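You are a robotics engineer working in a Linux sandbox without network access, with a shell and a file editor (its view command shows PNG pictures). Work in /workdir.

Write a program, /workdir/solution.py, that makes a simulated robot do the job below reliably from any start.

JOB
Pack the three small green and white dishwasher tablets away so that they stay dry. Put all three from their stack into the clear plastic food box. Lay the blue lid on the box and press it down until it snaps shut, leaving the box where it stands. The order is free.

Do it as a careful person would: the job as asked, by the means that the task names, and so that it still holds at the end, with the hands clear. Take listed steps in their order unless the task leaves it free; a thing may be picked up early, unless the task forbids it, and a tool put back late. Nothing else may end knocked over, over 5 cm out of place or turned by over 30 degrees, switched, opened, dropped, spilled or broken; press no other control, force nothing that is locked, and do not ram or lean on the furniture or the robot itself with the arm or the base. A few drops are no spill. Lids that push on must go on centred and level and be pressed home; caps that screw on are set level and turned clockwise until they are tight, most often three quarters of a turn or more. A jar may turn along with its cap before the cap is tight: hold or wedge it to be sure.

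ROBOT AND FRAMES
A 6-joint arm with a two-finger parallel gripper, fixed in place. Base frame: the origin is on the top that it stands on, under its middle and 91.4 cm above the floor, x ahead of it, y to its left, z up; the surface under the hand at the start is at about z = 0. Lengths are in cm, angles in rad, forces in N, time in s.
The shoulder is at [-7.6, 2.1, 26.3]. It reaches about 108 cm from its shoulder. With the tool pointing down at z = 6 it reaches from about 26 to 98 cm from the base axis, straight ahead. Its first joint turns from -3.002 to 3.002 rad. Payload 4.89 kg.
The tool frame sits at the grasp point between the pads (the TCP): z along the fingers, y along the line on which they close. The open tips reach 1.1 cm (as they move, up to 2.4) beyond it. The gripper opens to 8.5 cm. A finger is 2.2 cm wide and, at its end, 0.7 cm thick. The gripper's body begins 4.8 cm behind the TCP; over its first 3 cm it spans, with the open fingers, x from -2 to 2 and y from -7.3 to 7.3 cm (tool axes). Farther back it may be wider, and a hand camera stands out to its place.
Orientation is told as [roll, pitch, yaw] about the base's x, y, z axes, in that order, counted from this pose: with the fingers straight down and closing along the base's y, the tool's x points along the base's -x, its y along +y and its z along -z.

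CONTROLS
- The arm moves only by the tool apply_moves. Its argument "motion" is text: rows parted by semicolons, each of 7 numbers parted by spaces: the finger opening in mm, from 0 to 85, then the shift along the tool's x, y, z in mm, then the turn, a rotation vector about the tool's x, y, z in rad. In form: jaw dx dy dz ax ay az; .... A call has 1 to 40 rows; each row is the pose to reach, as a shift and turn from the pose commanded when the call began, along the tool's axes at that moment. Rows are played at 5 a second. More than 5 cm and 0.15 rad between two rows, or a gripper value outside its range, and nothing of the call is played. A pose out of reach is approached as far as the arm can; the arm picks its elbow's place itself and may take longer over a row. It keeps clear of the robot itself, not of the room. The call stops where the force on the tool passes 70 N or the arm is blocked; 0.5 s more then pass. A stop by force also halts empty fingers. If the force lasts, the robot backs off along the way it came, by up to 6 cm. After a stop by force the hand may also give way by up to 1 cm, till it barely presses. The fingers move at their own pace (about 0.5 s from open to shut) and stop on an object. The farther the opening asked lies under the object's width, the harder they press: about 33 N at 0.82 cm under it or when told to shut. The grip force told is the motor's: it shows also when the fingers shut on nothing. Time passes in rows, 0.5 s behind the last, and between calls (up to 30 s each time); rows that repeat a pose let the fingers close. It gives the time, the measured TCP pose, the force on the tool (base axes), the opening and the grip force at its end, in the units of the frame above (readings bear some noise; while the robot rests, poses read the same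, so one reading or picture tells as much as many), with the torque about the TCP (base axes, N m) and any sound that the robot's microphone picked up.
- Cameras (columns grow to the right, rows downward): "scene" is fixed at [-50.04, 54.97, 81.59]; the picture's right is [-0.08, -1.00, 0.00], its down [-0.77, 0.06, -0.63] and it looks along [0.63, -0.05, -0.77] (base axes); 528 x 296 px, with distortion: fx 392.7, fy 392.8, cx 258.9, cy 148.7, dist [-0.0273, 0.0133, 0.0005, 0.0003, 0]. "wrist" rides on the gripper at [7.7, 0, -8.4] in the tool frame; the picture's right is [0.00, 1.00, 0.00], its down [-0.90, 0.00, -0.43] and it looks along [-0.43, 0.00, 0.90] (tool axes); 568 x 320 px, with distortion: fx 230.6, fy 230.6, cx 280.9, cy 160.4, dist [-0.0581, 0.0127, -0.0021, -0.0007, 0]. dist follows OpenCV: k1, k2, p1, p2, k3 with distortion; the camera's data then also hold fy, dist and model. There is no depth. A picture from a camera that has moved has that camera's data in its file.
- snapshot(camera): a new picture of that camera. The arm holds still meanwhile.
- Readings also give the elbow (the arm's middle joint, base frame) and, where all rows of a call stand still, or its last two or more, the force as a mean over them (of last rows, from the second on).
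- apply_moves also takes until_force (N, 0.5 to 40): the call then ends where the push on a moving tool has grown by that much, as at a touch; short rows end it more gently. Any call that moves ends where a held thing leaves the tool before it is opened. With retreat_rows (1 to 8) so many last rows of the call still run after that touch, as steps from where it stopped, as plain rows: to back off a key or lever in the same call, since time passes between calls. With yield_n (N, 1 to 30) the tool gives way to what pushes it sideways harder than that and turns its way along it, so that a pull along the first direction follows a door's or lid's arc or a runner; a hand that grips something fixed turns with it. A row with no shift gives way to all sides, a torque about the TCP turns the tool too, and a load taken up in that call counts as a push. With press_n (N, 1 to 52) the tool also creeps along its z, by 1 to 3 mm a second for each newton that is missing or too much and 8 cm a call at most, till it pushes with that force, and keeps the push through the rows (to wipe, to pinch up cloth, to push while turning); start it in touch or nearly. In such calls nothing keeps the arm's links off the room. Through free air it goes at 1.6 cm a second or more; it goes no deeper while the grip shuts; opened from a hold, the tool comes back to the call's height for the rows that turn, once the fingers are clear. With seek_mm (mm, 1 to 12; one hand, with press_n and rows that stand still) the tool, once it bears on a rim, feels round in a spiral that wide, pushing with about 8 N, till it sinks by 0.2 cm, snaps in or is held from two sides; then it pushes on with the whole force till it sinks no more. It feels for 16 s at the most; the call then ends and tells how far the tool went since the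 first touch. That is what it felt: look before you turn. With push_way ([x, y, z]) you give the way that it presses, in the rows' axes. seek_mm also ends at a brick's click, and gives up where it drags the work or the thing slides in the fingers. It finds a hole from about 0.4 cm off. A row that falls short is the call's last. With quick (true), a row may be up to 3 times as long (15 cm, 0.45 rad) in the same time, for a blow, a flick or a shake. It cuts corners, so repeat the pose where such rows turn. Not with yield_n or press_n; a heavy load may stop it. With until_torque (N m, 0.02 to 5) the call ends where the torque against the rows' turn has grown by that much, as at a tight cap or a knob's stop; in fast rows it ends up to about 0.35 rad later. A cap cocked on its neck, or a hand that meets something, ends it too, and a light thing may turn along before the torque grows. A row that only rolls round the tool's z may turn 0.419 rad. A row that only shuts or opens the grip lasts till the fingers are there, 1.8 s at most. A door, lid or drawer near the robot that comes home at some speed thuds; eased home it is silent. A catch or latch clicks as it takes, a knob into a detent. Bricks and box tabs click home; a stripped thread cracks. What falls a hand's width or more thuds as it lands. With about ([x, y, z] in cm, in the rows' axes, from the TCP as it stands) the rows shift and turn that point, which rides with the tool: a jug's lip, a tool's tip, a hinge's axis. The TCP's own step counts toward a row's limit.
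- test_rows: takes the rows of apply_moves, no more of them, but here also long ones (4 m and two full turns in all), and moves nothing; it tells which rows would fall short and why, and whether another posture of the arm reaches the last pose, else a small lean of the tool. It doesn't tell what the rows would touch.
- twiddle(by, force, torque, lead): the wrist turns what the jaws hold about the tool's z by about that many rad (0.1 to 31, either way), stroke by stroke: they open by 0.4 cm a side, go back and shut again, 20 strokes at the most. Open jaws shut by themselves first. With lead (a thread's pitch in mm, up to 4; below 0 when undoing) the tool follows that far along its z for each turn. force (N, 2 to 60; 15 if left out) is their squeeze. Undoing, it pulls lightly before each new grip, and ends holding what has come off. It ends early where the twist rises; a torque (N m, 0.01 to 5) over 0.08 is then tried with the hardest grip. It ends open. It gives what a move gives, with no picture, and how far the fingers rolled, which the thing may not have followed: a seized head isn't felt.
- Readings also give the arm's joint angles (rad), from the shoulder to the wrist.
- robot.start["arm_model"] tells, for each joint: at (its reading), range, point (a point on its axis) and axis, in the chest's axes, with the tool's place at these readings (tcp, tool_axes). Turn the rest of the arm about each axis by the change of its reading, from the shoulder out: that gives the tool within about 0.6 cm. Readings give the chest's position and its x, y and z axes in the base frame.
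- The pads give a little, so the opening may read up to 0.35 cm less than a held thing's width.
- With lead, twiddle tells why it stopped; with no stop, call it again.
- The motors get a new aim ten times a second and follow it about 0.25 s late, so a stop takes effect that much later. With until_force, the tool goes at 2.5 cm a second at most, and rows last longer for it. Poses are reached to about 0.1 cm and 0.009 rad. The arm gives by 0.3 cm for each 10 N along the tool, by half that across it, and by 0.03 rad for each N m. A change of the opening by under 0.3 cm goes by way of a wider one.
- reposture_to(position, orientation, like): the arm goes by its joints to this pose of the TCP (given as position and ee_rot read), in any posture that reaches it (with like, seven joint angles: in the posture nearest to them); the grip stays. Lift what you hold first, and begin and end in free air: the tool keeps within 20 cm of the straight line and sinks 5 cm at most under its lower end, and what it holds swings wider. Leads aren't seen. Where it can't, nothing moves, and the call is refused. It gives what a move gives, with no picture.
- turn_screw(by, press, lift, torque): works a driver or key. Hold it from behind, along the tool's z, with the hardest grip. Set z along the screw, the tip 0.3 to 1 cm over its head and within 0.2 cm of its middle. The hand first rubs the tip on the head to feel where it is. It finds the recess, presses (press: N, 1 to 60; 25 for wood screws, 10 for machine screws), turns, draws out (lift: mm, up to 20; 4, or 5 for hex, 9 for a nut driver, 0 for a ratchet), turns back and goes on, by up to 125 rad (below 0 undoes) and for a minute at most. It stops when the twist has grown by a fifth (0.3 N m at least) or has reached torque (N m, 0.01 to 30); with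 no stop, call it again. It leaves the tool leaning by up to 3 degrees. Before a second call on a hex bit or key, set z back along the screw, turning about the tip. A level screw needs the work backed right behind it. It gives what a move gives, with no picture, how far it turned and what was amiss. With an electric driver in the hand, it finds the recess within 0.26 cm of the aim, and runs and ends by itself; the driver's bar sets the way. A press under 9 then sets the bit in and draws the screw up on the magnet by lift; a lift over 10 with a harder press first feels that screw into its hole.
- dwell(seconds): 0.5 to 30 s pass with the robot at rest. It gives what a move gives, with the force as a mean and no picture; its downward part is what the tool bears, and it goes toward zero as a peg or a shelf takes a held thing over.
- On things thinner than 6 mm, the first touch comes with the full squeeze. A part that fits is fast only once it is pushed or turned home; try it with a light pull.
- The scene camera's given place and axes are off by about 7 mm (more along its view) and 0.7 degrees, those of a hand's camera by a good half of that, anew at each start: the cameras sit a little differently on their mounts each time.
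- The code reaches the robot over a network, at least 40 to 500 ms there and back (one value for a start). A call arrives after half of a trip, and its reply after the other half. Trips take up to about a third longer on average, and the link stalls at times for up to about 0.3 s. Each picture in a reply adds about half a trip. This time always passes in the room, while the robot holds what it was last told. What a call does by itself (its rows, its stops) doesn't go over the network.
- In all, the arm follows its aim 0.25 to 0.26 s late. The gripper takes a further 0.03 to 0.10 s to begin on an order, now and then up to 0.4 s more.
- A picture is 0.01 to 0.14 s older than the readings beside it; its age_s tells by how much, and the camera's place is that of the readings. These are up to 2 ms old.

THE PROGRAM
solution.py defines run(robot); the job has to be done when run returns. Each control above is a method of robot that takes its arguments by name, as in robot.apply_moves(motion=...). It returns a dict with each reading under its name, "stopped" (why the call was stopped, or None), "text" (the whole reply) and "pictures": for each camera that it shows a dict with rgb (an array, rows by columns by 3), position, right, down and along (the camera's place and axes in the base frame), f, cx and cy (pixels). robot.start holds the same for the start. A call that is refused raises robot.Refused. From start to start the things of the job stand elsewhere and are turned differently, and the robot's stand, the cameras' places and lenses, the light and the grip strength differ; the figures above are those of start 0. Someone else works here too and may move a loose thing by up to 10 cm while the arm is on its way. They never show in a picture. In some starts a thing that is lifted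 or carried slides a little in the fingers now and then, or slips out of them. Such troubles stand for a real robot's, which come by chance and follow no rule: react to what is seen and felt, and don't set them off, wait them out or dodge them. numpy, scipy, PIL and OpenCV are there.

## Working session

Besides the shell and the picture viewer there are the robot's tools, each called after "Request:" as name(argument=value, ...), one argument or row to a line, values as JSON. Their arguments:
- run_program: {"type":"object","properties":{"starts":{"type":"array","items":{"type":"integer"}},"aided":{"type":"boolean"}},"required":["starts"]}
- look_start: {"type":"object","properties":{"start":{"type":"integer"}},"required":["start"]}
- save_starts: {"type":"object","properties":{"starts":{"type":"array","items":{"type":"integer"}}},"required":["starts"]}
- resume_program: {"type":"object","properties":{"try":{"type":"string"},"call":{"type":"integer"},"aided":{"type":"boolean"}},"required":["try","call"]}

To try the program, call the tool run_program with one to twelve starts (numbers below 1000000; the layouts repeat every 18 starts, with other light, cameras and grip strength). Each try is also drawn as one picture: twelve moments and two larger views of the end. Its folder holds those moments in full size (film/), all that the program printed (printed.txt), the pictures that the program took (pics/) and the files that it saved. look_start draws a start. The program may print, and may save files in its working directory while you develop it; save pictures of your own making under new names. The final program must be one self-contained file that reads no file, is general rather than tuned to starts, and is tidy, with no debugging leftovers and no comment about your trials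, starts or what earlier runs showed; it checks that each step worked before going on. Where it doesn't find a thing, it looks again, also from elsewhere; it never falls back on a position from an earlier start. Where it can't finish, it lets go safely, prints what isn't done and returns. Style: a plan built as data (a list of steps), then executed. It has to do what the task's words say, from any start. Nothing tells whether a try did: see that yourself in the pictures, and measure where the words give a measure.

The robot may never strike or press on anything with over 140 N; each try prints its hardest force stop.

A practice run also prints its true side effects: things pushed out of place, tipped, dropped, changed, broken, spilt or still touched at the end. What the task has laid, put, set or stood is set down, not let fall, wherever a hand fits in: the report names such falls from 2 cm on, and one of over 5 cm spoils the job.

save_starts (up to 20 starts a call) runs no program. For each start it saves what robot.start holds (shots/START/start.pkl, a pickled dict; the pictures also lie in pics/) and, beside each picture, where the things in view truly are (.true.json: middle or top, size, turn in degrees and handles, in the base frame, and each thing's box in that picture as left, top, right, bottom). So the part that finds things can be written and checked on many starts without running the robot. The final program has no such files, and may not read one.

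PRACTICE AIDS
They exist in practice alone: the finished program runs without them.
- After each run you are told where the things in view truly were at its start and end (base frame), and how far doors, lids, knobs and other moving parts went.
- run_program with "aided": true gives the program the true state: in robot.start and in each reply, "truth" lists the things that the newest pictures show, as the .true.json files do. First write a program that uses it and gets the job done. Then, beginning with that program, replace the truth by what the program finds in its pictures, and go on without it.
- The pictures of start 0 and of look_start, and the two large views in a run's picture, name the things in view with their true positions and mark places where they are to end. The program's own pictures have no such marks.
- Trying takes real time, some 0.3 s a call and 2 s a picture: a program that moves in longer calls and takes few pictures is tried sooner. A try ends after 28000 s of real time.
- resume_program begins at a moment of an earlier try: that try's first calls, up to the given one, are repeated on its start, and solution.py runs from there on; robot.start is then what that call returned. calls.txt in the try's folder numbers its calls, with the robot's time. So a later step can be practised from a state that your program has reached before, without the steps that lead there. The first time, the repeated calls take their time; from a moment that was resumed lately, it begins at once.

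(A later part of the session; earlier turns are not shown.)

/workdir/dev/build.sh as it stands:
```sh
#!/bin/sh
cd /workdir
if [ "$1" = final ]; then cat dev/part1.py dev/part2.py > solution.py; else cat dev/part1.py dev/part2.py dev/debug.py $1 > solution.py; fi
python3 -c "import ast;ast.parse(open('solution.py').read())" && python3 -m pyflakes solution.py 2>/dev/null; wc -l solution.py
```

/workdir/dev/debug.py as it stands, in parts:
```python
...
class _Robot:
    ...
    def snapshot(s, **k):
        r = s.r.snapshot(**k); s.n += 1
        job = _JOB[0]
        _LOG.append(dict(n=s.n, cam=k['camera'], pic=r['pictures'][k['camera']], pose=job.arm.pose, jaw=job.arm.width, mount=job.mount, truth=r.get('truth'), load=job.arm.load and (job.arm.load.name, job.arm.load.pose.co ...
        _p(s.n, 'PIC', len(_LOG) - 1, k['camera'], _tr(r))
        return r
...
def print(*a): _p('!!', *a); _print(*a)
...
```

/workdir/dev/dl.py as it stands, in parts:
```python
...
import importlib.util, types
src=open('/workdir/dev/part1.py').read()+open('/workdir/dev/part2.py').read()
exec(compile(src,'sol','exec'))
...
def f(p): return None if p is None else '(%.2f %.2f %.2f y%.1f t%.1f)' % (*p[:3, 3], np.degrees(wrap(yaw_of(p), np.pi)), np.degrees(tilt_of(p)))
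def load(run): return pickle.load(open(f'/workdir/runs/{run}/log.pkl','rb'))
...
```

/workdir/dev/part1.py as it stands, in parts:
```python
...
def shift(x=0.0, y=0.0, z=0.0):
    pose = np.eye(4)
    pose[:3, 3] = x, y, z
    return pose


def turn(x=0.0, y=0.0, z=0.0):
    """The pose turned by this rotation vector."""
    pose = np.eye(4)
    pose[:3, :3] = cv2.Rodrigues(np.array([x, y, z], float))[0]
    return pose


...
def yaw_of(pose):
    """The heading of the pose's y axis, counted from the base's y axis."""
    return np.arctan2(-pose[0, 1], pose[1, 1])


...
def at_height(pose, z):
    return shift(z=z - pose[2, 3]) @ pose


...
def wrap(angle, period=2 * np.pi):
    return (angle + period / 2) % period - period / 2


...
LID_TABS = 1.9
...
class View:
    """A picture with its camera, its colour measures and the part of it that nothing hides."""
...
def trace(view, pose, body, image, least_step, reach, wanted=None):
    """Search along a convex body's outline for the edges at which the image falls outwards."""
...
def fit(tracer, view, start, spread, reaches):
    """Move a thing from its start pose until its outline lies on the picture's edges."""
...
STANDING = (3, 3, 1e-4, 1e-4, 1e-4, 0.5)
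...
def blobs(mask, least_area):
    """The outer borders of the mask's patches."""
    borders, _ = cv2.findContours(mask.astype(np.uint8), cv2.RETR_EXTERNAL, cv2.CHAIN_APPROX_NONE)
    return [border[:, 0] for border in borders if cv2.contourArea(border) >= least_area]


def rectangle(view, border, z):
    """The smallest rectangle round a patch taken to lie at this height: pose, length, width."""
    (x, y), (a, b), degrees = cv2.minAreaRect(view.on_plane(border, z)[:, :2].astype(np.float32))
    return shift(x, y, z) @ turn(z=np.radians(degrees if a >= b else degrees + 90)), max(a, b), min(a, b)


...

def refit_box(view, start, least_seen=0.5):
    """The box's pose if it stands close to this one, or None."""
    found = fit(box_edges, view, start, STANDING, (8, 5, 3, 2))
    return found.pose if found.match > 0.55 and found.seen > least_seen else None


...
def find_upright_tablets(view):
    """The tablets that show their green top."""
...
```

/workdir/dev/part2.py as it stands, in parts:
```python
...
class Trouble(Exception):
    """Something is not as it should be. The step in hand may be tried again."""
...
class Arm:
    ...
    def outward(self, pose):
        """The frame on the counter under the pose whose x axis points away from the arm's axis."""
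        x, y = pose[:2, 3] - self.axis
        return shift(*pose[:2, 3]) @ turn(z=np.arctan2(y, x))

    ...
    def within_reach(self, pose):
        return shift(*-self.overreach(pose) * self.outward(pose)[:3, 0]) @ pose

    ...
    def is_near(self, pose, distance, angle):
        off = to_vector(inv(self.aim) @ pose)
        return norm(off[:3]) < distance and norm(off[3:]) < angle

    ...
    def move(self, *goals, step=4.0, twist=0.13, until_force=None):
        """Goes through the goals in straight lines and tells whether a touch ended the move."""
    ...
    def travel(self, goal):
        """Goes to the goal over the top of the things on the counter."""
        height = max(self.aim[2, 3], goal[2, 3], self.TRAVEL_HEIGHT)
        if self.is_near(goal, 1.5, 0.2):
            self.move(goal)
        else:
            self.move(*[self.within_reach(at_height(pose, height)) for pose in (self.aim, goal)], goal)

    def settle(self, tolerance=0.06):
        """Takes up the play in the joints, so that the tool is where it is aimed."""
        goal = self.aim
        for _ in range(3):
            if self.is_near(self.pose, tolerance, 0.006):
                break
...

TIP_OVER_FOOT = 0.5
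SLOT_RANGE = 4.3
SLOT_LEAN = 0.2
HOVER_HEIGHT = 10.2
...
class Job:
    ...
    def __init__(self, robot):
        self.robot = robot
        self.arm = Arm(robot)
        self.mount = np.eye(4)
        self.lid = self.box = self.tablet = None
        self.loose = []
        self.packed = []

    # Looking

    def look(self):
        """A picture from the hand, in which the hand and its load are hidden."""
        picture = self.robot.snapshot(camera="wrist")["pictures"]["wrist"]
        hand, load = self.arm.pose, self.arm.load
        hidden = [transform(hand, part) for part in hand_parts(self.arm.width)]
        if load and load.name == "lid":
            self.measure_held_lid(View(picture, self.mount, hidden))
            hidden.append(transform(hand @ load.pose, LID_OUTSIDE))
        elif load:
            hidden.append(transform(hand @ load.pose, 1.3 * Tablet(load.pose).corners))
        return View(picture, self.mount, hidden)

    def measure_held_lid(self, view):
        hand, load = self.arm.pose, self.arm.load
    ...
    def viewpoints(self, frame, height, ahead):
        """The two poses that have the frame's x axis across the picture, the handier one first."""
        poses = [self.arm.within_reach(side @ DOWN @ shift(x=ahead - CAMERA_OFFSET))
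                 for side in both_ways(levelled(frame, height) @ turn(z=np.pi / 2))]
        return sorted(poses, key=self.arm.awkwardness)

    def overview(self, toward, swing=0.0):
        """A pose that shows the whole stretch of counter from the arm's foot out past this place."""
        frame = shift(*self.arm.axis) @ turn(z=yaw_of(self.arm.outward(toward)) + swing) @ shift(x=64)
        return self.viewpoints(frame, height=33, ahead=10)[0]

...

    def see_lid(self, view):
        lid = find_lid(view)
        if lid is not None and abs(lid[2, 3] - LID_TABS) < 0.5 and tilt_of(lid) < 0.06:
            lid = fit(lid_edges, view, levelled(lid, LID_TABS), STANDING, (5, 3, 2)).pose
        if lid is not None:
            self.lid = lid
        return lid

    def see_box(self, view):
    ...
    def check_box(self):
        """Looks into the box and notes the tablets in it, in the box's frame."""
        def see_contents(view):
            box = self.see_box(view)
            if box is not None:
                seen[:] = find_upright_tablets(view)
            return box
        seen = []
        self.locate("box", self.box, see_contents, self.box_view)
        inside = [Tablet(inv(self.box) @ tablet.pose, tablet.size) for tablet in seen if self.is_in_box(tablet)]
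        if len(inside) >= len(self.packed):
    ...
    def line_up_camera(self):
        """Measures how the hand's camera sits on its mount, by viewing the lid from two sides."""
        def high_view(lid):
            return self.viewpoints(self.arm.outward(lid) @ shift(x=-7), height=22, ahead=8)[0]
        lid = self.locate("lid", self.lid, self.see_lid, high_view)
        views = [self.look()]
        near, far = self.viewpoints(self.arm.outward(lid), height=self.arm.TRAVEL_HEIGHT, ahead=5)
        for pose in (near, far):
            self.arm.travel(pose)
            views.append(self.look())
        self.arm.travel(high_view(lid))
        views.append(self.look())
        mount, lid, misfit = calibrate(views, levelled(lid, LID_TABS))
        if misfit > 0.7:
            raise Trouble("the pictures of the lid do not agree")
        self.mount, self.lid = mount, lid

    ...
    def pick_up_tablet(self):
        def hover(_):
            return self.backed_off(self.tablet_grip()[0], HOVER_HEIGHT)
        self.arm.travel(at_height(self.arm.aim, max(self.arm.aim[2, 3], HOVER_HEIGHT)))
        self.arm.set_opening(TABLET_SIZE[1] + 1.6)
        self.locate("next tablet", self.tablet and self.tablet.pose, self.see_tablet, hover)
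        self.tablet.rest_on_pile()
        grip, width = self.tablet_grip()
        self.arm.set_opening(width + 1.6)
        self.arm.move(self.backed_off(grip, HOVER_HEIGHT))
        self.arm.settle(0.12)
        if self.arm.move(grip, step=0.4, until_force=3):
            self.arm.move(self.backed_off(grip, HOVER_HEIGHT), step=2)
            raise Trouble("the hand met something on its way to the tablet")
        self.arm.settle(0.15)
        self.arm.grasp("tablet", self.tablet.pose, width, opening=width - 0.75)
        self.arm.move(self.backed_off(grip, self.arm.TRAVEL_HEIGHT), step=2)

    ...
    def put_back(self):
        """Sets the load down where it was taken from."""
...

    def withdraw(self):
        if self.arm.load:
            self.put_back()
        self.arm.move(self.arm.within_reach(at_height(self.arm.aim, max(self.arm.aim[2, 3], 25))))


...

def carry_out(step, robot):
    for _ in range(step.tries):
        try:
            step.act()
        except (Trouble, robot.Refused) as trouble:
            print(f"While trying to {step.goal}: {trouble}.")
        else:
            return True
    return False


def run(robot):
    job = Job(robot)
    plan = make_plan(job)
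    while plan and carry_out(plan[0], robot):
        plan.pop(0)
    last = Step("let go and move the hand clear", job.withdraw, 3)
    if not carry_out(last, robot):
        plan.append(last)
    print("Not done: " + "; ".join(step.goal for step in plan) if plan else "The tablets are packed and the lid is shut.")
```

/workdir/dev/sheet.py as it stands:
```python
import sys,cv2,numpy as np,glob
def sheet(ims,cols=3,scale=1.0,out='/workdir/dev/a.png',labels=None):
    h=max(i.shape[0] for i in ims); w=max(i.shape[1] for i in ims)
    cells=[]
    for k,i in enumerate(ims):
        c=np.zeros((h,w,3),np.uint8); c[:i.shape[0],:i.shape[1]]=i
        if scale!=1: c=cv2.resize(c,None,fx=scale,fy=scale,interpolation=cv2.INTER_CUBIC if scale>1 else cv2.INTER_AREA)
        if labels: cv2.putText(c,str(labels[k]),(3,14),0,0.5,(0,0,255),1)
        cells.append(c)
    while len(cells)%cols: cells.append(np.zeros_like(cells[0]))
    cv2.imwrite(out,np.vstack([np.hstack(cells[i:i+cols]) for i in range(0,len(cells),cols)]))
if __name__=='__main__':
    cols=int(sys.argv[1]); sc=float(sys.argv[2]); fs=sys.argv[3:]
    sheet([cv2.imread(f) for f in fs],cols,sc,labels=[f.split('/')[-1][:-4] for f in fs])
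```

View /workdir/dev/a.png

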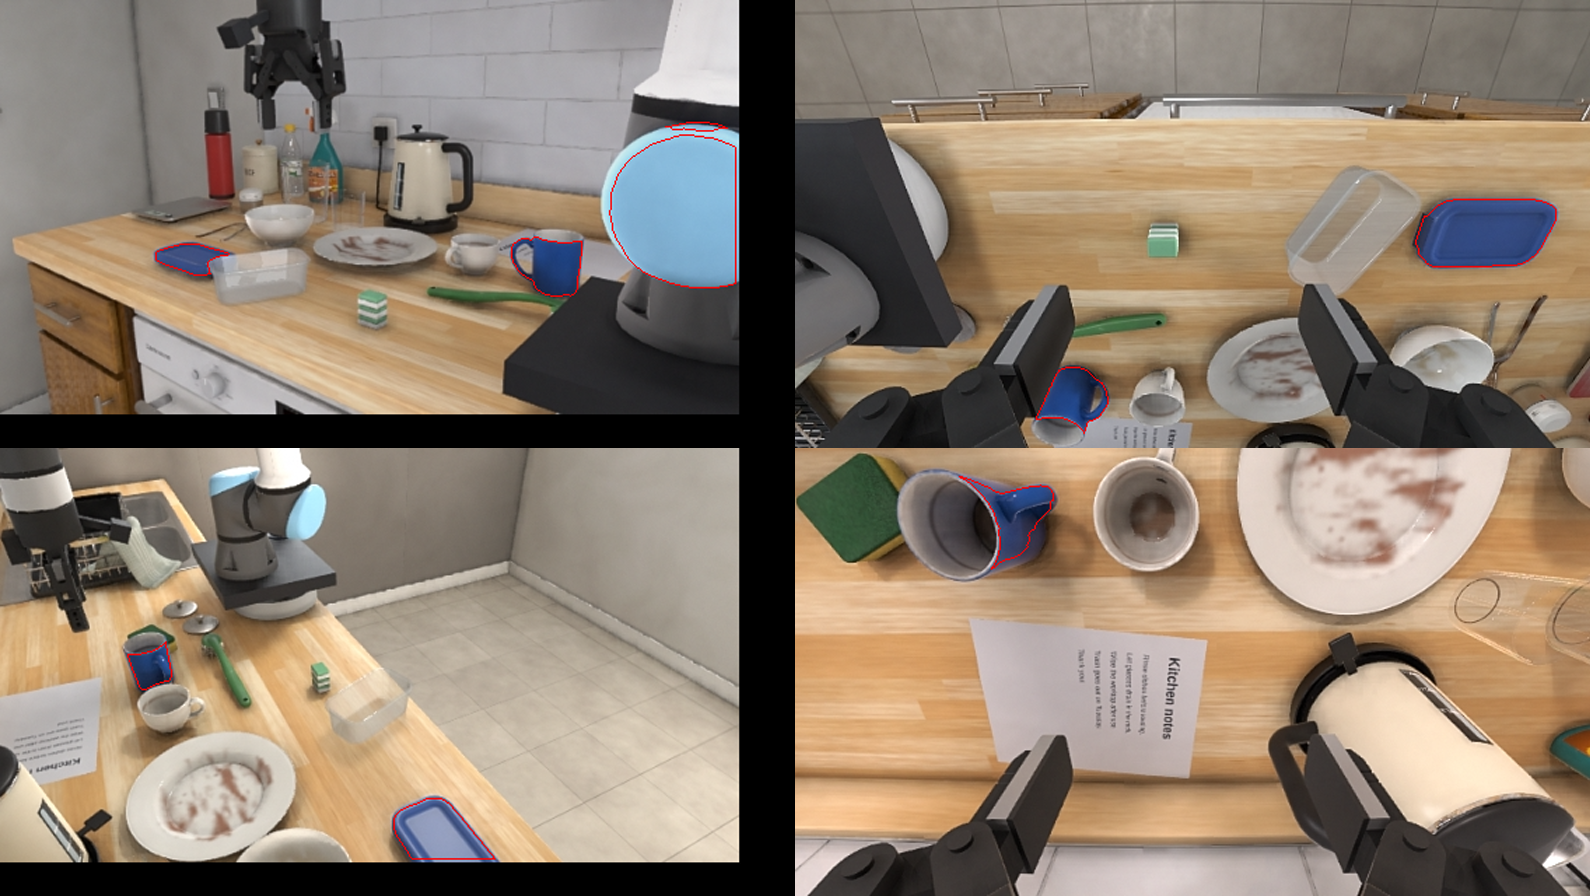

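```bash
cd /workdir && python3 - <<'EOF'
s=open('dev/part1.py').read()
s=s.replace('''def refit_box(''','''def lid_leads(view):
    """Rough places of the compact blue patches that might be the lid, or a part of it."""
    leads = []
    for border in blobs(view.is_blue & view.clear, 150):
        pose, length, width = rectangle(view, border, LID_TABS)
        compact = cv2.contourArea(border) / cv2.contourArea(cv2.convexHull(border))
        if 8 < length < 24 and 7 < width < 15 and compact > 0.88:
            leads.append((compact, pose))
    return [pose for _, pose in sorted(leads, key=lambda lead: -lead[0])]


def refit_box(''')
open('dev/part1.py','w').write(s)
s=open('dev/part2.py').read()
a=s.index('    def overview(self'); b=s.index('    def see_lid(')
s=s[:a]+'''    def leads(self):
        """Places that tell in which direction to search, the surest first."""
        yield from (pose for pose in (self.box, self.lid) if pose is not None)
        scene = View(self.robot.snapshot(camera="scene")["pictures"]["scene"])
        yield from lid_leads(scene)
        for _ in range(4):
            view = self.look()
            yield from lid_leads(view) + [tablet.pose for tablet in find_upright_tablets(view)]
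            around = self.arm.aim @ turn(z=np.pi / 2)
            self.arm.move(min(around, around @ turn(z=0.7), key=self.arm.awkwardness))

    def lookouts(self, last):
        """Poses from which to search. Each place is viewed from both sides, in case of glare."""
        if last is not None:
            yield from self.viewpoints(self.arm.outward(last), height=22, ahead=9)
        tried = []
        for lead in self.leads():
            bearing = yaw_of(self.arm.outward(lead))
            if all(abs(wrap(bearing - other)) > 0.25 for other in tried):
                tried.append(bearing)
                for swing, distance, height in SEARCH:
                    frame = shift(*self.arm.axis) @ turn(z=bearing + swing) @ shift(x=distance)
                    yield from self.viewpoints(frame, height, ahead=0.3 * height + 1.5)
            if self.lid is not None:
                return

    def locate(self, name, last, find, close_view):
        """Finds a thing, and returns once it has been seen from the close view that belongs to it."""
        direct = [] if last is None or self.unsure else [close_view(last)]
        for viewpoint in chain(direct, self.lookouts(last)):
            for _ in range(4):
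                self.arm.travel(self.arm.within_reach(viewpoint))
                found = find(self.look())
                if found is None:
                    break
                viewpoint = close_view(found)
                if self.arm.is_near(self.arm.within_reach(viewpoint), 1.5, 0.2):
                    self.unsure = False
                    return found
        raise Trouble(f"the {name} was not found")

'''+s[b:]
s=s.replace('''TIP_OVER_FOOT = 0.5
''','''SEARCH = [(0, 64, 28), (0, 50, 20), (0, 76, 20), (0.15, 60, 24), (-0.15, 60, 24)]
TIP_OVER_FOOT = 0.5
''')
s=s.replace('''        self.packed = []

    # Looking''','''        self.packed = []
        self.unsure = False

    # Looking''')
s=s.replace('''        height = max(self.aim[2, 3], goal[2, 3], self.TRAVEL_HEIGHT)
        if self.is_near(goal, 1.5, 0.2):
            self.move(goal)
        else:
            self.move(*[self.within_reach(at_height(pose, height)) for pose in (self.aim, goal)], goal)
''','''        if self.is_near(goal, 1.5, 0.2):
            self.move(goal)
        else:
            low = [pose for pose in (self.aim, goal) if pose[2, 3] < self.TRAVEL_HEIGHT]
            self.move(*[at_height(pose, self.TRAVEL_HEIGHT) for pose in low], goal)

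    def rise(self, height):
        if self.aim[2, 3] < height:
            self.move(self.within_reach(at_height(self.aim, height)), step=2)
''')
s=s.replace('''        self.arm.travel(at_height(self.arm.aim, max(self.arm.aim[2, 3], HOVER_HEIGHT)))
''','')
s=s.replace('''    def withdraw(self):
        if self.arm.load:
            self.put_back()
        self.arm.move(self.arm.within_reach(at_height(self.arm.aim, max(self.arm.aim[2, 3], 25))))
''','''    def recover(self):
        """After a mishap an empty hand backs away, and the next search begins from high up."""
        if not self.arm.load:
            self.unsure = True
            self.arm.rise(20)

    def withdraw(self):
        if self.arm.load:
            self.put_back()
        self.arm.rise(25)
''')
s=s.replace('''def carry_out(step, robot):
    for _ in range(step.tries):
        try:
            step.act()
        except (Trouble, robot.Refused) as trouble:''','''def carry_out(step, job):
    for attempt in range(step.tries):
        try:
            if attempt:
                job.recover()
            step.act()
        except (Trouble, job.robot.Refused) as trouble:''')
s=s.replace('carry_out(plan[0], robot)','carry_out(plan[0], job)').replace('carry_out(last, robot)','carry_out(last, job)')
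s=s.replace('''        views = [self.look()]
        near, far = self.viewpoints(self.arm.outward(lid), height=self.arm.TRAVEL_HEIGHT, ahead=5)
        for pose in (near, far):
            self.arm.travel(pose)
            views.append(self.look())
''','''        views = [self.view]
        for pose in self.viewpoints(self.arm.outward(lid), height=self.arm.TRAVEL_HEIGHT, ahead=5):
            self.arm.travel(pose)
            views.append(self.look())
''')
s=s.replace('''        return View(picture, self.mount, hidden)

    def measure''','''        self.view = View(picture, self.mount, hidden)
        return self.view

    def measure''')
s=s.replace('''        self.lid = self.box = self.tablet = None
''','''        self.view = self.lid = self.box = self.tablet = None
''')
s=s.replace('''        def see_contents(view):
            box = self.see_box(view)
            if box is not None:
                seen[:] = find_upright_tablets(view)
            return box
        seen = []
        self.locate("box", self.box, see_contents, self.box_view)
''','''        self.locate("box", self.box, self.see_box, self.box_view)
        seen = find_upright_tablets(self.view)
''')
open('dev/part2.py','w').write(s)
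EOF
cat > dev/t7.py <<'EOF'
from dl import *
for s in range(18):
    st=pickle.load(open(f'/workdir/shots/{s}/start.pkl','rb'))
    v=View(st['pictures']['scene']); print(s,[f(x) for x in lid_leads(v)])
EOF
dev/build.sh; cd dev; python3 t7.py
```

```text
1151 solution.py
0 ['(3.41 81.69 1.90 y89.7 t0.0)', '(40.10 -29.33 1.90 y-37.4 t0.0)', '(33.54 22.91 1.90 y-26.3 t0.0)']
1 ['(4.00 88.21 1.90 y-89.4 t0.0)', '(36.64 28.83 1.90 y-27.4 t0.0)']
2 ['(61.12 64.01 1.90 y44.3 t0.0)']
3 ['(3.94 85.32 1.90 y-88.7 t0.0)']
4 []
5 ['(15.88 -10.65 1.90 y-15.3 t0.0)', '(2.08 82.35 1.90 y-89.5 t0.0)', '(34.05 25.23 1.90 y-7.9 t0.0)']
6 ['(3.41 87.77 1.90 y-87.1 t0.0)']
7 ['(4.42 83.04 1.90 y-89.5 t0.0)']
8 ['(3.93 83.73 1.90 y-89.9 t0.0)', '(38.46 25.24 1.90 y-8.9 t0.0)']
9 ['(4.03 89.15 1.90 y89.7 t0.0)']
10 ['(4.27 87.35 1.90 y-89.9 t0.0)']
11 ['(4.43 88.88 1.90 y-88.8 t0.0)', '(39.02 31.51 1.90 y-10.6 t0.0)']
12 ['(3.06 79.40 1.90 y89.7 t0.0)']
13 ['(4.59 90.44 1.90 y89.3 t0.0)', '(34.99 32.47 1.90 y3.6 t0.0)']
14 ['(61.08 60.86 1.90 y45.5 t0.0)', '(41.00 -9.49 1.90 y-83.8 t0.0)']
15 ['(2.94 84.11 1.90 y-89.8 t0.0)', '(34.18 24.44 1.90 y-41.0 t0.0)']
16 ['(3.13 81.44 1.90 y89.2 t0.0)', '(31.14 19.84 1.90 y-88.0 t0.0)']
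17 ['(61.38 53.36 1.90 y44.6 t0.0)', '(42.32 -9.37 1.90 y-48.7 t0.0)']
```

```bash
cd /workdir/dev && cat > t7.py <<'EOF'
from dl import *
for s in range(18):
    st=pickle.load(open(f'/workdir/shots/{s}/start.pkl','rb'))
    v=View(st['pictures']['scene']); out=[]
    rgb=np.array(st['pictures']['scene']['rgb'],float)
    for b in blobs(v.is_blue&v.clear,150):
        pose,l,w=rectangle(v,b,1.9)
        if not(8<l<24 and 7<w<15): continue
        m=np.zeros(v.clear.shape,np.uint8); cv2.fillPoly(m,[b],1); c=np.median(rgb[m>0],axis=0)
        ft=fit(lid_edges,v,pose,STANDING,(8,5,3,2))
        out.append('(%.0f %.0f) %.0fx%.0f c%.2f g/b%.2f m%.2f s%.2f'%(*pose[:2,3],l,w,cv2.contourArea(b)/cv2.contourArea(cv2.convexHull(b)),c[1]/c[2],ft.match,ft.seen))
    print(s,' | '.join(out))
EOF
python3 t7.py
```

```text
0 (3 82) 17x10 c0.97 g/b0.59 m1.00 s1.00 | (34 23) 12x9 c0.89 g/b0.61 m0.53 s1.00 | (40 -29) 16x8 c0.95 g/b0.87 m0.41 s1.00
1 (4 88) 17x11 c0.98 g/b0.62 m1.00 s1.00 | (19 -17) 23x10 c0.79 g/b0.88 m0.27 s0.79 | (37 29) 15x10 c0.91 g/b0.61 m0.68 s1.00
2 (61 64) 17x11 c0.98 g/b0.63 m0.98 s0.78 | (38 1) 11x9 c0.78 g/b0.59 m0.37 s1.00
3 (4 85) 17x11 c0.96 g/b0.61 m1.00 s1.00 | (38 26) 17x10 c0.82 g/b0.57 m0.64 s1.00
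4 (5 83) 20x12 c0.87 g/b0.62 m0.97 s1.00
5 (16 -11) 20x7 c0.98 g/b0.84 m0.42 s0.49 | (2 82) 18x11 c0.97 g/b0.59 m1.00 s1.00 | (34 25) 16x11 c0.91 g/b0.56 m0.43 s1.00
6 (3 88) 17x11 c0.98 g/b0.62 m1.00 s1.00 | (36 29) 17x11 c0.78 g/b0.59 m0.52 s1.00
7 (4 83) 18x11 c0.96 g/b0.66 m1.00 s1.00 | (39 25) 19x12 c0.74 g/b0.58 m0.58 s1.00
8 (4 84) 19x12 c0.97 g/b0.60 m1.00 s1.00 | (38 25) 22x12 c0.92 g/b0.55 m0.47 s1.00
9 (4 89) 17x10 c0.98 g/b0.63 m1.00 s1.00
10 (4 87) 18x13 c0.97 g/b0.64 m1.00 s1.00
11 (4 89) 18x11 c0.96 g/b0.60 m1.00 s1.00 | (39 32) 20x11 c0.92 g/b0.56 m0.67 s1.00
12 (3 79) 17x11 c0.99 g/b0.71 m0.96 s0.71
13 (35 32) 14x12 c0.88 g/b0.60 m0.40 s1.00 | (5 90) 19x11 c0.97 g/b0.61 m1.00 s1.00
14 (61 61) 17x11 c0.97 g/b0.63 m1.00 s1.00 | (41 -9) 21x9 c0.94 g/b0.58 m0.45 s1.00
15 (3 84) 17x10 c0.98 g/b0.61 m1.00 s0.76 | (34 24) 15x8 c0.92 g/b0.58 m0.39 s1.00 | (42 -55) 23x14 c0.86 g/b0.89 m0.57 s1.00
16 (3 81) 13x10 c0.98 g/b0.78 m1.00 s0.55 | (31 20) 16x8 c0.88 g/b0.60 m0.48 s1.00
17 (3 -5) 16x10 c0.80 g/b0.86 m0.41 s0.88 | (61 53) 18x11 c0.97 g/b0.60 m1.00 s1.00 | (42 -9) 14x11 c0.89 g/b0.58 m0.26 s1.00
```

```bash
cd /workdir && python3 - <<'EOF'
s=open('dev/part1.py').read()
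a=s.index('def lid_leads('); b=s.index('def refit_box(')
s=s[:a]+'''def lid_leads(view):
    """Where the lid seems to stand on the counter, judged from afar or from a part of it."""
    patches = [rectangle(view, border, LID_TABS) for border in blobs(view.is_blue & view.clear, 150)]
    fits = [fit(lid_edges, view, start, STANDING, (8, 5, 3, 2))
            for start, length, width in patches if 8 < length < 24 and 7 < width < 15]
    return [found.pose for found in fits if found.match > 0.85 and found.seen > 0.4]


'''+s[b:]
open('dev/part1.py','w').write(s)
EOF
dev/build.sh
```

```text
1148 solution.py
```

Request:
run_program(
  starts=[1,2,3,4,5,6],
  aided=true,
)

```text
start 1: the program ran to its end; ended at 215 s after 103 calls; force stops 0; side effects: none; picture: runs/012_start1/film.png
truly, at the start (base frame, cm): dishwasher tablet middle [4.0, 45.0, 4.0], turned -90.0 degrees; food box top [-1.4, 57.7, 0.4], turned -70.0 degrees; dishwasher tablet middle [4.0, 45.0, 2.4], turned -90.0 degrees; dishwasher tablet middle [4.0, 45.0, 0.8], turned -90.0 degrees; food box middle [-1.4, 57.7, 3.0], turned -70.0 degrees; teacup middle [31.5, 43.5, 3.1], turned 160.0 degrees; kettle lid middle [55.1, 68.4, 21.5], turned to -0.0 degrees (shut 0.0, open 82.0); dinner plate middle [29.5, 63.5, 1.3], turned -90.0 degrees; kettle switch middle [45.4, 63.2, 3.8], turned to 0.0 degrees (shut 0.0, open 14.0); mug middle [32.5, 30.0, 4.8], turned 110.0 degrees; dish brush middle [19.5, 32.0, 2.0], turned -87.0 degrees; kettle middle [55.0, 65.6, 11.4], turned -90.0 degrees; tumbler middle [41.0, 80.0, 4.6], turned -90.0 degrees
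truly, at the end (base frame, cm): food box middle [-1.2, 58.4, 3.0], turned -70.0 degrees; lid middle [-1.2, 58.4, 5.9], turned -70.0 degrees; dishwasher program dial middle [-7.2, 69.8, -13.7], turned to 0.0 degrees (shut 0.0, open 240.0); dinner plate middle [29.5, 63.5, 1.3], turned -90.0 degrees; dishwasher start button middle [-6.3, 41.8, -14.3], slid to -0.0 (shut 0.0, open 0.2); dish brush middle [19.5, 32.0, 2.0], turned -87.0 degrees; teacup middle [31.5, 43.5, 3.1], turned 160.0 degrees
truly, parts that move: kettle lid turns from 0 (shut) to 82 (open) degrees: -0 at the start, -0 to -0 on the way, -0 at the end; kettle switch turns from 0 (shut) to 14 (open) degrees: 0 at the start, 0 to 0 on the way, 0 at the end; dishwasher program dial turns from 0 (shut) to 240 (open) degrees: 0 at the start, 0 to 0 on the way, 0 at the end; kitchen scale tare button slides from 0 (shut) to 2 (open) mm: -0 at the start, -0 to -0 on the way, -0 at the end; end drawer slides from 0 (shut) to 420 (open) mm: 0 at the start, 0 to 0 on the way, 0 at the end; dial turns from 0 (shut) to 355 (open) degrees: 0 at the start, 0 to 0 on the way, 0 at the end; dishwasher start button slides from 0 (shut) to 2 (open) mm: -0 at the start, -0 to -0 on the way, -0 at the end; top drawer slides from 0 (shut) to 420 (open) mm: 0 at the start, 0 to 0 on the way, 0 at the end
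The tablets are packed and the lid is shut.

start 2: the program ran to its end; ended at 203 s after 123 calls; force stops 0; side effects: none; picture: runs/012_start2/film.png
truly, at the start (base frame, cm): dishwasher tablet middle [31.1, 32.5, 4.0], turned -135.0 degrees; food box top [44.0, 54.3, 0.4], turned 151.0 degrees; dishwasher tablet middle [31.1, 32.5, 2.4], turned -135.0 degrees; dishwasher tablet middle [31.1, 32.5, 0.8], turned -135.0 degrees; food box middle [44.0, 54.3, 3.0], turned 151.0 degrees
truly, at the end (base frame, cm): food box middle [43.9, 54.9, 3.0], turned 151.0 degrees; lid middle [43.9, 54.9, 5.9], turned 151.0 degrees; cereal bowl middle [75.0, 46.7, 3.4], turned -135.0 degrees; dinner plate middle [62.2, 27.6, 1.3], turned -135.0 degrees
truly, parts that move: dishwasher program dial turns from 0 (shut) to 240 (open) degrees: 0 at the start, 0 to 0 on the way, 0 at the end; kitchen scale tare button slides from 0 (shut) to 2 (open) mm: -0 at the start, -0 to -0 on the way, -0 at the end; end drawer slides from 0 (shut) to 420 (open) mm: 0 at the start, 0 to 0 on the way, 0 at the end
While trying to lay the lid on the box: the lid is no longer in the fingers.
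While trying to lay the lid on the box: the arm was stopped in row 1: the held thing left the tool; the commanded pose is now the measured one.
The tablets are packed and the lid is shut.

start 3: the program ran to its end; ended at 228 s after 115 calls; force stops 0; side effects: none; picture: runs/012_start3/film.png
truly, at the start (base frame, cm): dishwasher tablet middle [4.0, 40.0, 4.0], turned -90.0 degrees; food box top [2.0, 62.0, 0.4], turned -11.0 degrees; dishwasher tablet middle [4.0, 40.0, 2.4], turned -90.0 degrees; dishwasher tablet middle [4.0, 40.0, 0.8], turned -90.0 degrees; food box middle [2.0, 62.0, 3.0], turned -11.0 degrees; teacup middle [31.5, 38.5, 3.1], turned 160.0 degrees; mug middle [32.5, 25.0, 4.8], turned 110.0 degrees; dish brush middle [19.5, 27.0, 2.0], turned -87.0 degrees; kettle lid middle [55.1, 63.5, 21.5], turned to -0.0 degrees (shut 0.0, open 82.0); kettle switch middle [45.3, 58.3, 3.8], turned to 0.0 degrees (shut 0.0, open 14.0); dinner plate middle [29.5, 58.5, 1.3], turned -90.0 degrees; sponge middle [31.5, 10.0, 1.6]; sheet of paper middle [55.0, 28.8, 0.0], its own corners [[42.8, 16.1, 0.1], [64.3, 13.8, 0.1], [67.2, 41.5, 0.0], [45.7, 43.8, 0.0]], 100% lying open
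truly, at the end (base frame, cm): dishwasher tablet middle [-2.8, 63.4, 1.2], turned -101.0 degrees; food box middle [1.8, 62.5, 3.0], turned -10.0 degrees; lid middle [1.8, 62.5, 5.9], turned -10.0 degrees; cereal bowl middle [25.0, 81.0, 3.4], turned -90.0 degrees; dinner plate middle [29.5, 58.5, 1.3], turned -90.0 degrees; dishwasher program dial middle [-7.2, 64.7, -13.7], turned to 0.0 degrees (shut 0.0, open 240.0); dishwasher power button middle [-6.3, 70.7, -14.3], slid to -0.0 (shut 0.0, open 0.2)
truly, parts that move: kettle lid turns from 0 (shut) to 82 (open) degrees: -0 at the start, -0 to -0 on the way, -0 at the end; kettle switch turns from 0 (shut) to 14 (open) degrees: 0 at the start, 0 to 0 on the way, 0 at the end; dishwasher program dial turns from 0 (shut) to 240 (open) degrees: 0 at the start, 0 to 0 on the way, 0 at the end; dishwasher power button slides from 0 (shut) to 2 (open) mm: -0 at the start, -0 to -0 on the way, -0 at the end; kitchen scale tare button slides from 0 (shut) to 2 (open) mm: -0 at the start, -0 to -0 on the way, -0 at the end; end drawer slides from 0 (shut) to 420 (open) mm: 0 at the start, 0 to 0 on the way, 0 at the end; top drawer slides from 0 (shut) to 420 (open) mm: 0 at the start, 0 to 0 on the way, 0 at the end
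While trying to put tablet 3 of 3 into the box: the fingers closed to 1.9 cm, not on the tablet.
The tablets are packed and the lid is shut.

start 4: the program ran to its end; ended at 290 s after 183 calls; force stops 0; side effects: none; picture: runs/012_start4/film.png
truly, at the start (base frame, cm): dishwasher tablet middle [4.0, 40.0, 4.0], turned -90.0 degrees; food box top [2.3, 62.2, 0.4], turned -30.0 degrees; dishwasher tablet middle [4.0, 40.0, 2.4], turned -90.0 degrees; dishwasher tablet middle [4.0, 40.0, 0.8], turned -90.0 degrees; food box middle [2.3, 62.2, 3.0], turned -30.0 degrees; dish brush middle [19.5, 27.0, 2.0], turned -87.0 degrees
truly, at the end (base frame, cm): dishwasher tablet middle [6.2, 60.0, 1.2], turned -121.0 degrees; food box top [2.3, 62.2, 0.4], turned -30.0 degrees; dishwasher tablet middle [-1.7, 64.6, 1.2], turned -119.0 degrees; dishwasher tablet middle [2.3, 62.3, 1.2], turned -121.0 degrees; food box middle [2.3, 62.2, 3.0], turned -30.0 degrees; lid middle [5.5, 69.0, 4.1], turned -28.0 degrees; cereal bowl middle [25.0, 81.0, 3.4], turned -90.0 degrees; dinner plate middle [29.5, 58.5, 1.3], turned -90.0 degrees; teaspoon middle [24.0, 93.0, 0.7], turned 7.0 degrees; tumbler middle [41.0, 75.0, 4.6], turned -90.0 degrees; fork middle [25.5, 98.5, 1.1], turned -6.0 degrees; dishwasher power button middle [-6.3, 70.8, -14.3], slid to -0.0 (shut 0.0, open 0.2); dishwasher program dial middle [-7.2, 64.8, -13.7], turned to 0.0 degrees (shut 0.0, open 240.0); measuring jug middle [42.5, 91.0, 7.3], turned 80.0 degrees
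truly, parts that move: dishwasher program dial turns from 0 (shut) to 240 (open) degrees: 0 at the start, 0 to 0 on the way, 0 at the end; dishwasher power button slides from 0 (shut) to 2 (open) mm: -0 at the start, -0 to -0 on the way, -0 at the end; kitchen scale tare button slides from 0 (shut) to 2 (open) mm: -0 at the start, -0 to -0 on the way, -0 at the end; end drawer slides from 0 (shut) to 420 (open) mm: 0 at the start, 0 to 0 on the way, 0 at the end; kettle switch turns from 0 (shut) to 14 (open) degrees: 0 at the start, 0 to 0 on the way, 0 at the end; dial turns from 0 (shut) to 355 (open) degrees: 0 at the start, 0 to 0 on the way, 0 at the end
While trying to put tablet 3 of 3 into the box: the fingers closed to 1.9 cm, not on the tablet.
While trying to lay the lid on the box: the lid is no longer in the fingers.
While trying to lay the lid on the box: the arm was stopped in row 2: the held thing left the tool; the commanded pose is now the measured one.
While trying to lay the lid on the box: the lid is no longer in the fingers.
While trying to lay the lid on the box: the lid is no longer in the fingers.
While trying to lay the lid on the box: the lid is no longer in the fingers.
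While trying to lay the lid on the box: the arm was stopped in row 1: the held thing left the tool; the commanded pose is now the measured one.
While trying to lay the lid on the box: the lid is no longer in the fingers.
While trying to lay the lid on the box: the fingers closed to 0.0 cm, not on the lid.
Not done: lay the lid on the box; press the lid until it snaps shut

start 5: the program ran to its end; ended at 185 s after 106 calls; force stops 0; side effects: none; picture: runs/012_start5/film.png
truly, at the start (base frame, cm): dishwasher tablet middle [4.0, 40.0, 4.0], turned -90.0 degrees; food box top [-0.5, 59.8, 0.4], turned -111.0 degrees; dishwasher tablet middle [4.0, 40.0, 2.4], turned -90.0 degrees; dishwasher tablet middle [4.0, 40.0, 0.8], turned -90.0 degrees; food box middle [-0.5, 59.8, 3.0], turned -111.0 degrees; lid middle [4.0, 83.0, 1.8], turned -90.0 degrees; dishwasher program dial middle [-7.2, 64.8, -13.7], turned to 0.0 degrees (shut 0.0, open 240.0); dishwasher power button middle [-6.3, 70.8, -14.3], slid to -0.0 (shut 0.0, open 0.2); cereal bowl middle [25.0, 81.0, 3.4], turned -90.0 degrees
truly, at the end (base frame, cm): dishwasher tablet middle [-2.7, 54.9, 1.2], turned -20.0 degrees; food box middle [-1.0, 59.5, 3.0], turned -111.0 degrees; lid middle [-1.0, 59.5, 6.1], turned -111.0 degrees; dinner plate middle [29.5, 58.5, 1.3], turned -90.0 degrees; cereal bowl middle [25.0, 81.0, 3.4], turned -90.0 degrees; dishwasher program dial middle [-7.2, 64.8, -13.7], turned to 0.0 degrees (shut 0.0, open 240.0); dishwasher power button middle [-6.3, 70.8, -14.3], slid to -0.0 (shut 0.0, open 0.2); teacup middle [31.5, 38.5, 3.1], turned 160.0 degrees
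truly, parts that move: dishwasher program dial turns from 0 (shut) to 240 (open) degrees: 0 at the start, 0 to 0 on the way, 0 at the end; dishwasher power button slides from 0 (shut) to 2 (open) mm: -0 at the start, -0 to -0 on the way, -0 at the end; kitchen scale tare button slides from 0 (shut) to 2 (open) mm: -0 at the start, -0 to -0 on the way, -0 at the end; end drawer slides from 0 (shut) to 420 (open) mm: 0 at the start, 0 to 0 on the way, 0 at the end; kettle switch turns from 0 (shut) to 14 (open) degrees: 0 at the start, 0 to 0 on the way, 0 at the end; top drawer slides from 0 (shut) to 420 (open) mm: 0 at the start, 0 to 0 on the way, 0 at the end; dial turns from 0 (shut) to 355 (open) degrees: 0 at the start, 0 to 0 on the way, 0 at the end
The tablets are packed and the lid is shut.

start 6: the program ran to its end; ended at 212 s after 111 calls; force stops 0; side effects: none; picture: runs/012_start6/film.png
truly, at the start (base frame, cm): dishwasher tablet middle [4.0, 45.0, 4.0], turned -90.0 degrees; food box top [2.1, 63.9, 0.4], turned -136.0 degrees; dishwasher tablet middle [4.0, 45.0, 2.4], turned -90.0 degrees; dishwasher tablet middle [4.0, 45.0, 0.8], turned -90.0 degrees; food box middle [2.1, 63.9, 3.0], turned -136.0 degrees; teacup middle [31.5, 43.5, 3.1], turned 160.0 degrees; mug middle [32.5, 30.0, 4.8], turned 110.0 degrees; dish brush middle [19.5, 32.0, 2.0], turned -87.0 degrees; kettle lid middle [55.1, 68.4, 21.5], turned to -0.0 degrees (shut 0.0, open 82.0); dinner plate middle [29.5, 63.5, 1.3], turned -90.0 degrees; kettle switch middle [45.4, 63.2, 3.8], turned to 0.0 degrees (shut 0.0, open 14.0); sponge middle [31.5, 15.0, 1.6]
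truly, at the end (base frame, cm): dishwasher tablet middle [-1.5, 60.7, 1.2], turned -44.0 degrees; food box middle [1.7, 64.1, 3.0], turned -136.0 degrees; lid middle [1.7, 64.1, 5.9], turned -136.0 degrees; dinner plate middle [29.5, 63.5, 1.3], turned -90.0 degrees; cereal bowl middle [25.0, 86.0, 3.4], turned -90.0 degrees; dishwasher program dial middle [-7.2, 69.8, -13.7], turned to 0.0 degrees (shut 0.0, open 240.0); teacup middle [31.5, 43.5, 3.1], turned 160.0 degrees; dish brush middle [19.5, 32.0, 2.0], turned -87.0 degrees
truly, parts that move: kettle lid turns from 0 (shut) to 82 (open) degrees: -0 at the start, -0 to -0 on the way, -0 at the end; kettle switch turns from 0 (shut) to 14 (open) degrees: 0 at the start, 0 to 0 on the way, 0 at the end; dishwasher program dial turns from 0 (shut) to 240 (open) degrees: 0 at the start, 0 to 0 on the way, 0 at the end; kitchen scale tare button slides from 0 (shut) to 2 (open) mm: -0 at the start, -0 to -0 on the way, -0 at the end; end drawer slides from 0 (shut) to 420 (open) mm: 0 at the start, 0 to 0 on the way, 0 at the end; dial turns from 0 (shut) to 355 (open) degrees: 0 at the start, 0 to 0 on the way, 0 at the end; dishwasher start button slides from 0 (shut) to 2 (open) mm: -0 at the start, -0 to -0 on the way, -0 at the end; top drawer slides from 0 (shut) to 420 (open) mm: 0 at the start, 0 to 0 on the way, 0 at the end
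The tablets are packed and the lid is shut.
```

```bash
cd /workdir; cat > dev/tr.sh <<'EOF'
#!/bin/sh
# tr.sh run from to : compact trace
awk -v a=$2 -v b=$3 '{ if ($1 ~ /^[0-9]+$/) n=$1; if (n>=a && n<=b) print }' /workdir/runs/$1/trace.txt | sed 's/stopped in row/STOP/; s/: the force on the tool changed by as m.*uch//; s/<carry_out//; s/, / /g; s/rows/r/' | cut -c1-${4:-200}
EOF
chmod +x dev/tr.sh; grep -n '!!' runs/012_start[2345]/trace.txt | cut -c1-60; dev/tr.sh 012_start2 74 104; echo; dev/tr.sh 012_start5 88 110
```

```text
runs/012_start2/trace.txt:113:!! While trying to lay the lid
runs/012_start2/trace.txt:115:!! While trying to lay the lid
runs/012_start2/trace.txt:163:!! The tablets are packed and 
runs/012_start3/trace.txt:84:!! While trying to put tablet 3
runs/012_start3/trace.txt:157:!! The tablets are packed and 
runs/012_start4/trace.txt:83:!! While trying to put tablet 3
runs/012_start4/trace.txt:130:!! While trying to lay the lid
runs/012_start4/trace.txt:132:!! While trying to lay the lid
runs/012_start4/trace.txt:155:!! While trying to lay the lid
runs/012_start4/trace.txt:180:!! While trying to lay the lid
runs/012_start4/trace.txt:197:!! While trying to lay the lid
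runs/012_start4/trace.txt:199:!! While trying to lay the lid
runs/012_start4/trace.txt:218:!! While trying to lay the lid
runs/012_start4/trace.txt:242:!! While trying to lay the lid
runs/012_start4/trace.txt:244:!! Not done: lay the lid on th
runs/012_start5/trace.txt:140:!! The tablets are packed and 
74 PIC 18 wrist dish [48.0 52.0 1.2] -121.0 t0 | dish [40.0 56.6 1.2] -118.0 t0 | dish [44.0 54.3 1.2] -119.0 t0 | food [44.0 54.3 3.0] 151.0 t0 | lid [61.5 62.9 1.8] -135.0 t0
     see_lid (61.61 62.97 1.90 y44.9 t0.0)
75 t125 move<pick_up_lid<lay_lid 2 r  [64.66 59.94 10.27] [0.005 -0.002 0.786] [0.0 -0.3 0.1] 2.64 0.0  
76 t128 move<pick_up_lid<lay_lid 13 r 3 [64.68 60.0 5.14] [0.005 -0.002 0.786] [-0.7 0.2 -0.3] 2.64 0.1  
77 t129 settle<pick_up_lid<lay_lid 1 r  [64.66 59.88 5.05] [0.005 -0.002 0.786] [-0.6 -0.2 -1.0] 2.64 0.1  
78 t130 move<pick_up_lid<lay_lid 2 r  [64.55 59.94 4.8] [0.005 -0.002 0.786] [0.6 0.5 -0.3] 2.64 0.0  
79 t131 settle<pick_up_lid<lay_lid 1 r  [64.66 59.97 4.71] [-0.003 0.0 0.778] [0.5 0.0 -0.2] 2.64 0.0  
80 t132 settle<pick_up_lid<lay_lid 1 r  [64.66 59.97 4.72] [-0.003 0.0 0.778] [-0.1 -0.3 -0.8] 2.64 0.0  
81 t132 settle<pick_up_lid<lay_lid 1 r  [64.63 59.88 4.81] [-0.003 0.0 0.787] [0.1 0.0 -0.5] 2.64 0.0  
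82 t134 grasp<pick_up_lid<lay_lid 4 r  [64.63 59.88 4.8] [-0.003 0.0 0.787] [0.6 -0.4 0.0] 1.21 27.7  
83 t136 move<lift_lid<pick_up_lid 10 r  [64.6 59.8 12.82] [-0.003 0.0 0.787] [0.1 0.5 0.1] 0.01 21.4  
!! While trying to lay the lid on the box: the lid is no longer in the fingers.
84 t137 move<rise<recover 5 r  [64.66 59.81 12.91] [-0.003 -0.002 0.787] [0.9 -0.5 2.2] 0.01 21.5 STOP 1: the held thing left the tool; the commande 
!! While trying to lay the lid on the box: the arm was STOP 1: the held thing left the tool; the commanded pose is now the measured one.
85 t139 move<rise<recover 5 r  [64.56 59.85 19.88] [-0.003 0.0 0.787] [-0.1 0.4 0.4] 0.01 22.3  
86 t140 set_opening<pick_up_lid<lay_lid 3 r  [64.55 59.85 19.87] [-0.003 0.0 0.787] [-0.3 0.0 -0.2] 2.6 0.0  
87 t144 move<travel<locate 14 r  [62.64 62.09 21.96] [-0.001 0.002 2.419] [-0.3 -0.2 -0.7] 2.6 0.0  
88 PIC 19 wrist dish [48.0 52.0 1.2] -121.0 t0 | dish [40.0 56.6 1.2] -118.0 t0 | dish [44.0 54.3 1.2] -119.0 t0 | food [44.0 54.3 3.0] 151.0 t0 | lid [63.6 60.0 1.8] -145.0 t0
     see_lid (63.73 60.02 1.90 y34.8 t0.0)
89 t148 move<travel<locate 16 r  [61.32 63.62 10.11] [-0.002 0.0 0.609] [0.1 0.7 0.3] 2.6 0.0  
90 PIC 20 wrist dish [48.0 52.0 1.2] -121.0 t0 | dish [40.0 56.6 1.2] -118.0 t0 | dish [44.0 54.3 1.2] -119.0 t0 | food [44.0 54.3 3.0] 151.0 t0 | lid [63.6 60.0 1.8] -145.0 t0
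     see_lid (63.68 59.99 1.90 y34.7 t0.0)
91 t150 move<travel<locate 6 r  [66.08 56.32 10.17] [-0.002 0.0 0.609] [0.2 0.4 0.3] 2.6 0.0  
92 PIC 21 wrist dish [48.0 52.0 1.2] -121.0 t0 | dish [40.0 56.6 1.2] -118.0 t0 | dish [44.0 54.3 1.2] -119.0 t0 | food [44.0 54.3 3.0] 151.0 t0 | lid [63.6 60.0 1.8] -145.0 t0
     see_lid (63.70 60.00 1.90 y34.7 t0.0)
93 t151 move<pick_up_lid<lay_lid 2 r  [66.1 56.41 10.15] [-0.002 0.0 0.609] [0.3 -0.1 0.2] 2.6 0.0  
94 t154 move<pick_up_lid<lay_lid 13 r 3 [66.14 56.51 4.96] [-0.002 0.0 0.609] [0.0 -0.8 0.5] 2.6 0.0  
95 t155 settle<pick_up_lid<lay_lid 1 r  [66.09 56.4 4.98] [-0.002 0.0 0.6] [0.1 -0.6 -0.7] 2.6 0.0  
96 t156 settle<pick_up_lid<lay_lid 1 r  [66.1 56.44 5.05] [-0.002 0.0 0.609] [-0.1 -0.6 -0.1] 2.6 0.2  
97 t157 move<pick_up_lid<lay_lid 2 r  [66.18 56.5 4.77] [-0.002 0.0 0.609] [-0.3 -0.1 0.7] 2.6 0.1  
98 t158 grasp<pick_up_lid<lay_lid 4 r  [66.18 56.5 4.77] [-0.002 0.0 0.609] [0.8 0.0 0.0] 1.22 27.3  
99 t161 move<lift_lid<pick_up_lid 10 r  [66.11 56.39 12.84] [-0.002 0.0 0.609] [0.2 -0.6 -0.9] 1.22 26.3  
100 t163 move<travel<locate 10 r  [46.37 58.25 12.94] [-0.005 0.002 -0.501] [0.0 -1.1 -0.1] 1.22 27.2  
101 PIC 22 wrist dish [48.0 52.0 1.2] -121.0 t0 | dish [40.0 56.6 1.2] -118.0 t0 | dish [44.0 54.3 1.2] -119.0 t0 | food [44.0 54.3 3.0] 151.0 t0 | lid [48.3 62.1 10.0] 151.0 t0
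     measure_held_lid ([-0.031 4.414 -2.858 -0.005 0.008 0.003] '(48.45 62.13 10.06 y-28.5 t0.8)')
     see_box (44.12 54.38 -0.00 y-29.2 t0.0)
102 t166 move<hook_lid_on<lay_lid 8 r  [42.2 49.03 12.02] [0.133 0.11 -0.492] [-0.5 -0.5 -0.4] 1.22 27.1  
103 t166 settle<hook_lid_on<lay_lid 1 r  [42.28 49.0 12.0] [0.14 0.113 -0.501] [0.4 0.2 -0.5] 1.22 26.6  
104 t167 settle<hook_lid_on<lay_lid 1 r  [42.31 49.02 12.0] [0.131 0.11 -0.503] [-0.3 -0.7 -1.3] 1.22 26.4  

88 t150 settle<hook_lid_on<lay_lid 1 r  [4.82 58.62 12.04] [0.134 0.112 1.22] [-0.8 0.4 -0.3] 1.2 20.1  
89 t153 move<follow<<genexpr> 15 r 1.2 [4.9 58.56 10.29] [0.134 0.113 1.22] [-0.4 -0.6 -0.5] 1.2 19.7  
90 t155 move<follow<<genexpr> 5 r 3 [4.6 57.94 10.3] [0.134 0.111 1.219] [0.5 0.4 -0.6] 1.2 20.4  
91 t158 move<follow<<genexpr> 12 r 1.2 [4.26 57.37 9.32] [0.129 -0.007 1.206] [-0.1 0.2 -0.3] 1.2 19.4  
92 t159 move<follow<<genexpr> 5 r 3 [3.56 57.58 9.38] [0.129 -0.007 1.206] [1.2 0.1 -1.7] 1.2 19.4  
93 t162 move<follow<<genexpr> 12 r 1.2 [2.94 57.88 9.34] [-0.004 -0.004 1.208] [0.8 0.4 0.1] 1.2 19.9  
94 t165 move<follow<hook_lid_on 14 r 1.2 [2.95 57.86 9.01] [-0.002 -0.004 1.208] [-0.1 1.0 1.1] 1.2 19.8 STOP 8 a 
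95 PIC 20 wrist dish [-2.7 54.9 1.2] -20.0 t0 | dish [0.5 63.5 1.2] -22.0 t0 | dish [-1.3 59.3 1.2] -21.0 t0 | food [-1.0 59.5 3.0] -111.0 t0 | lid [-1.0 59.5 6.1] -111.0 t0
     measure_held_lid ([0.03 4.332 -2.913 -0.001 0.01 0.001] '(-1.08 59.43 6.09 y69.3 t0.4)')
96 t167 release<hook_lid_on<lay_lid 6 r  [2.95 57.86 9.01] [-0.004 -0.004 1.208] [-0.1 -0.2 -0.2] 1.64 0.0  [('heard' 'snap')]
97 t168 move<hook_lid_on<lay_lid 5 r  [2.89 57.81 14.1] [-0.004 -0.004 1.208] [-0.6 -0.8 -0.6] 1.67 0.0  
98 t172 move<travel<locate 14 r  [0.42 58.82 14.96] [0.0 0.0 -0.367] [0.4 0.7 -0.2] 1.67 0.0  
99 PIC 21 wrist dish [-2.7 54.9 1.2] -20.0 t0 | dish [0.5 63.5 1.2] -22.0 t0 | dish [-1.3 59.3 1.2] -21.0 t0 | food [-1.0 59.5 3.0] -111.0 t0 | lid [-1.0 59.5 6.1] -111.0 t0
     see_lid (-1.04 59.43 6.09 y69.1 t0.0)
100 t174 set_opening<press_lid 3 r  [0.43 58.82 14.96] [0.0 0.0 -0.365] [-1.7 0.0 0.1] 0.0 16.2  
101 t175 move<press_lid 5 r  [-1.14 59.42 9.49] [0.0 0.0 -0.365] [0.1 0.5 0.3] 0.0 15.9  
102 t180 move<press_lid 35 r 20 [-1.03 59.46 8.9] [-0.002 0.0 -0.365] [0.1 0.1 2.7] 0.0 9.9 STOP 22  
103 t181 move<press_lid 3 r  [-1.02 59.36 10.36] [0.0 0.0 -0.365] [0.5 0.4 -0.2] 0.0 16.2  
104 t183 move<travel<locate 3 r  [0.28 58.76 14.84] [0.004 0.002 -0.365] [-1.0 1.2 -0.3] 0.0 15.5  
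105 PIC 22 wrist dish [-2.7 54.9 1.2] -20.0 t0 | dish [0.5 63.6 1.2] -22.0 t0 | dish [-1.3 59.3 1.2] -21.0 t0 | food [-1.0 59.5 3.0] -111.0 t0 | lid [-1.0 59.5 6.1] -111.0 t0
     see_lid (-1.04 59.46 6.11 y69.1 t0.0)
106 t185 move<rise<withdraw 6 r  [0.5 58.83 25.02] [0.002 0.002 -0.365] [0.6 -0.1 0.5] 0.0 15.8  
!! The tablets are packed and the lid is shut.
```

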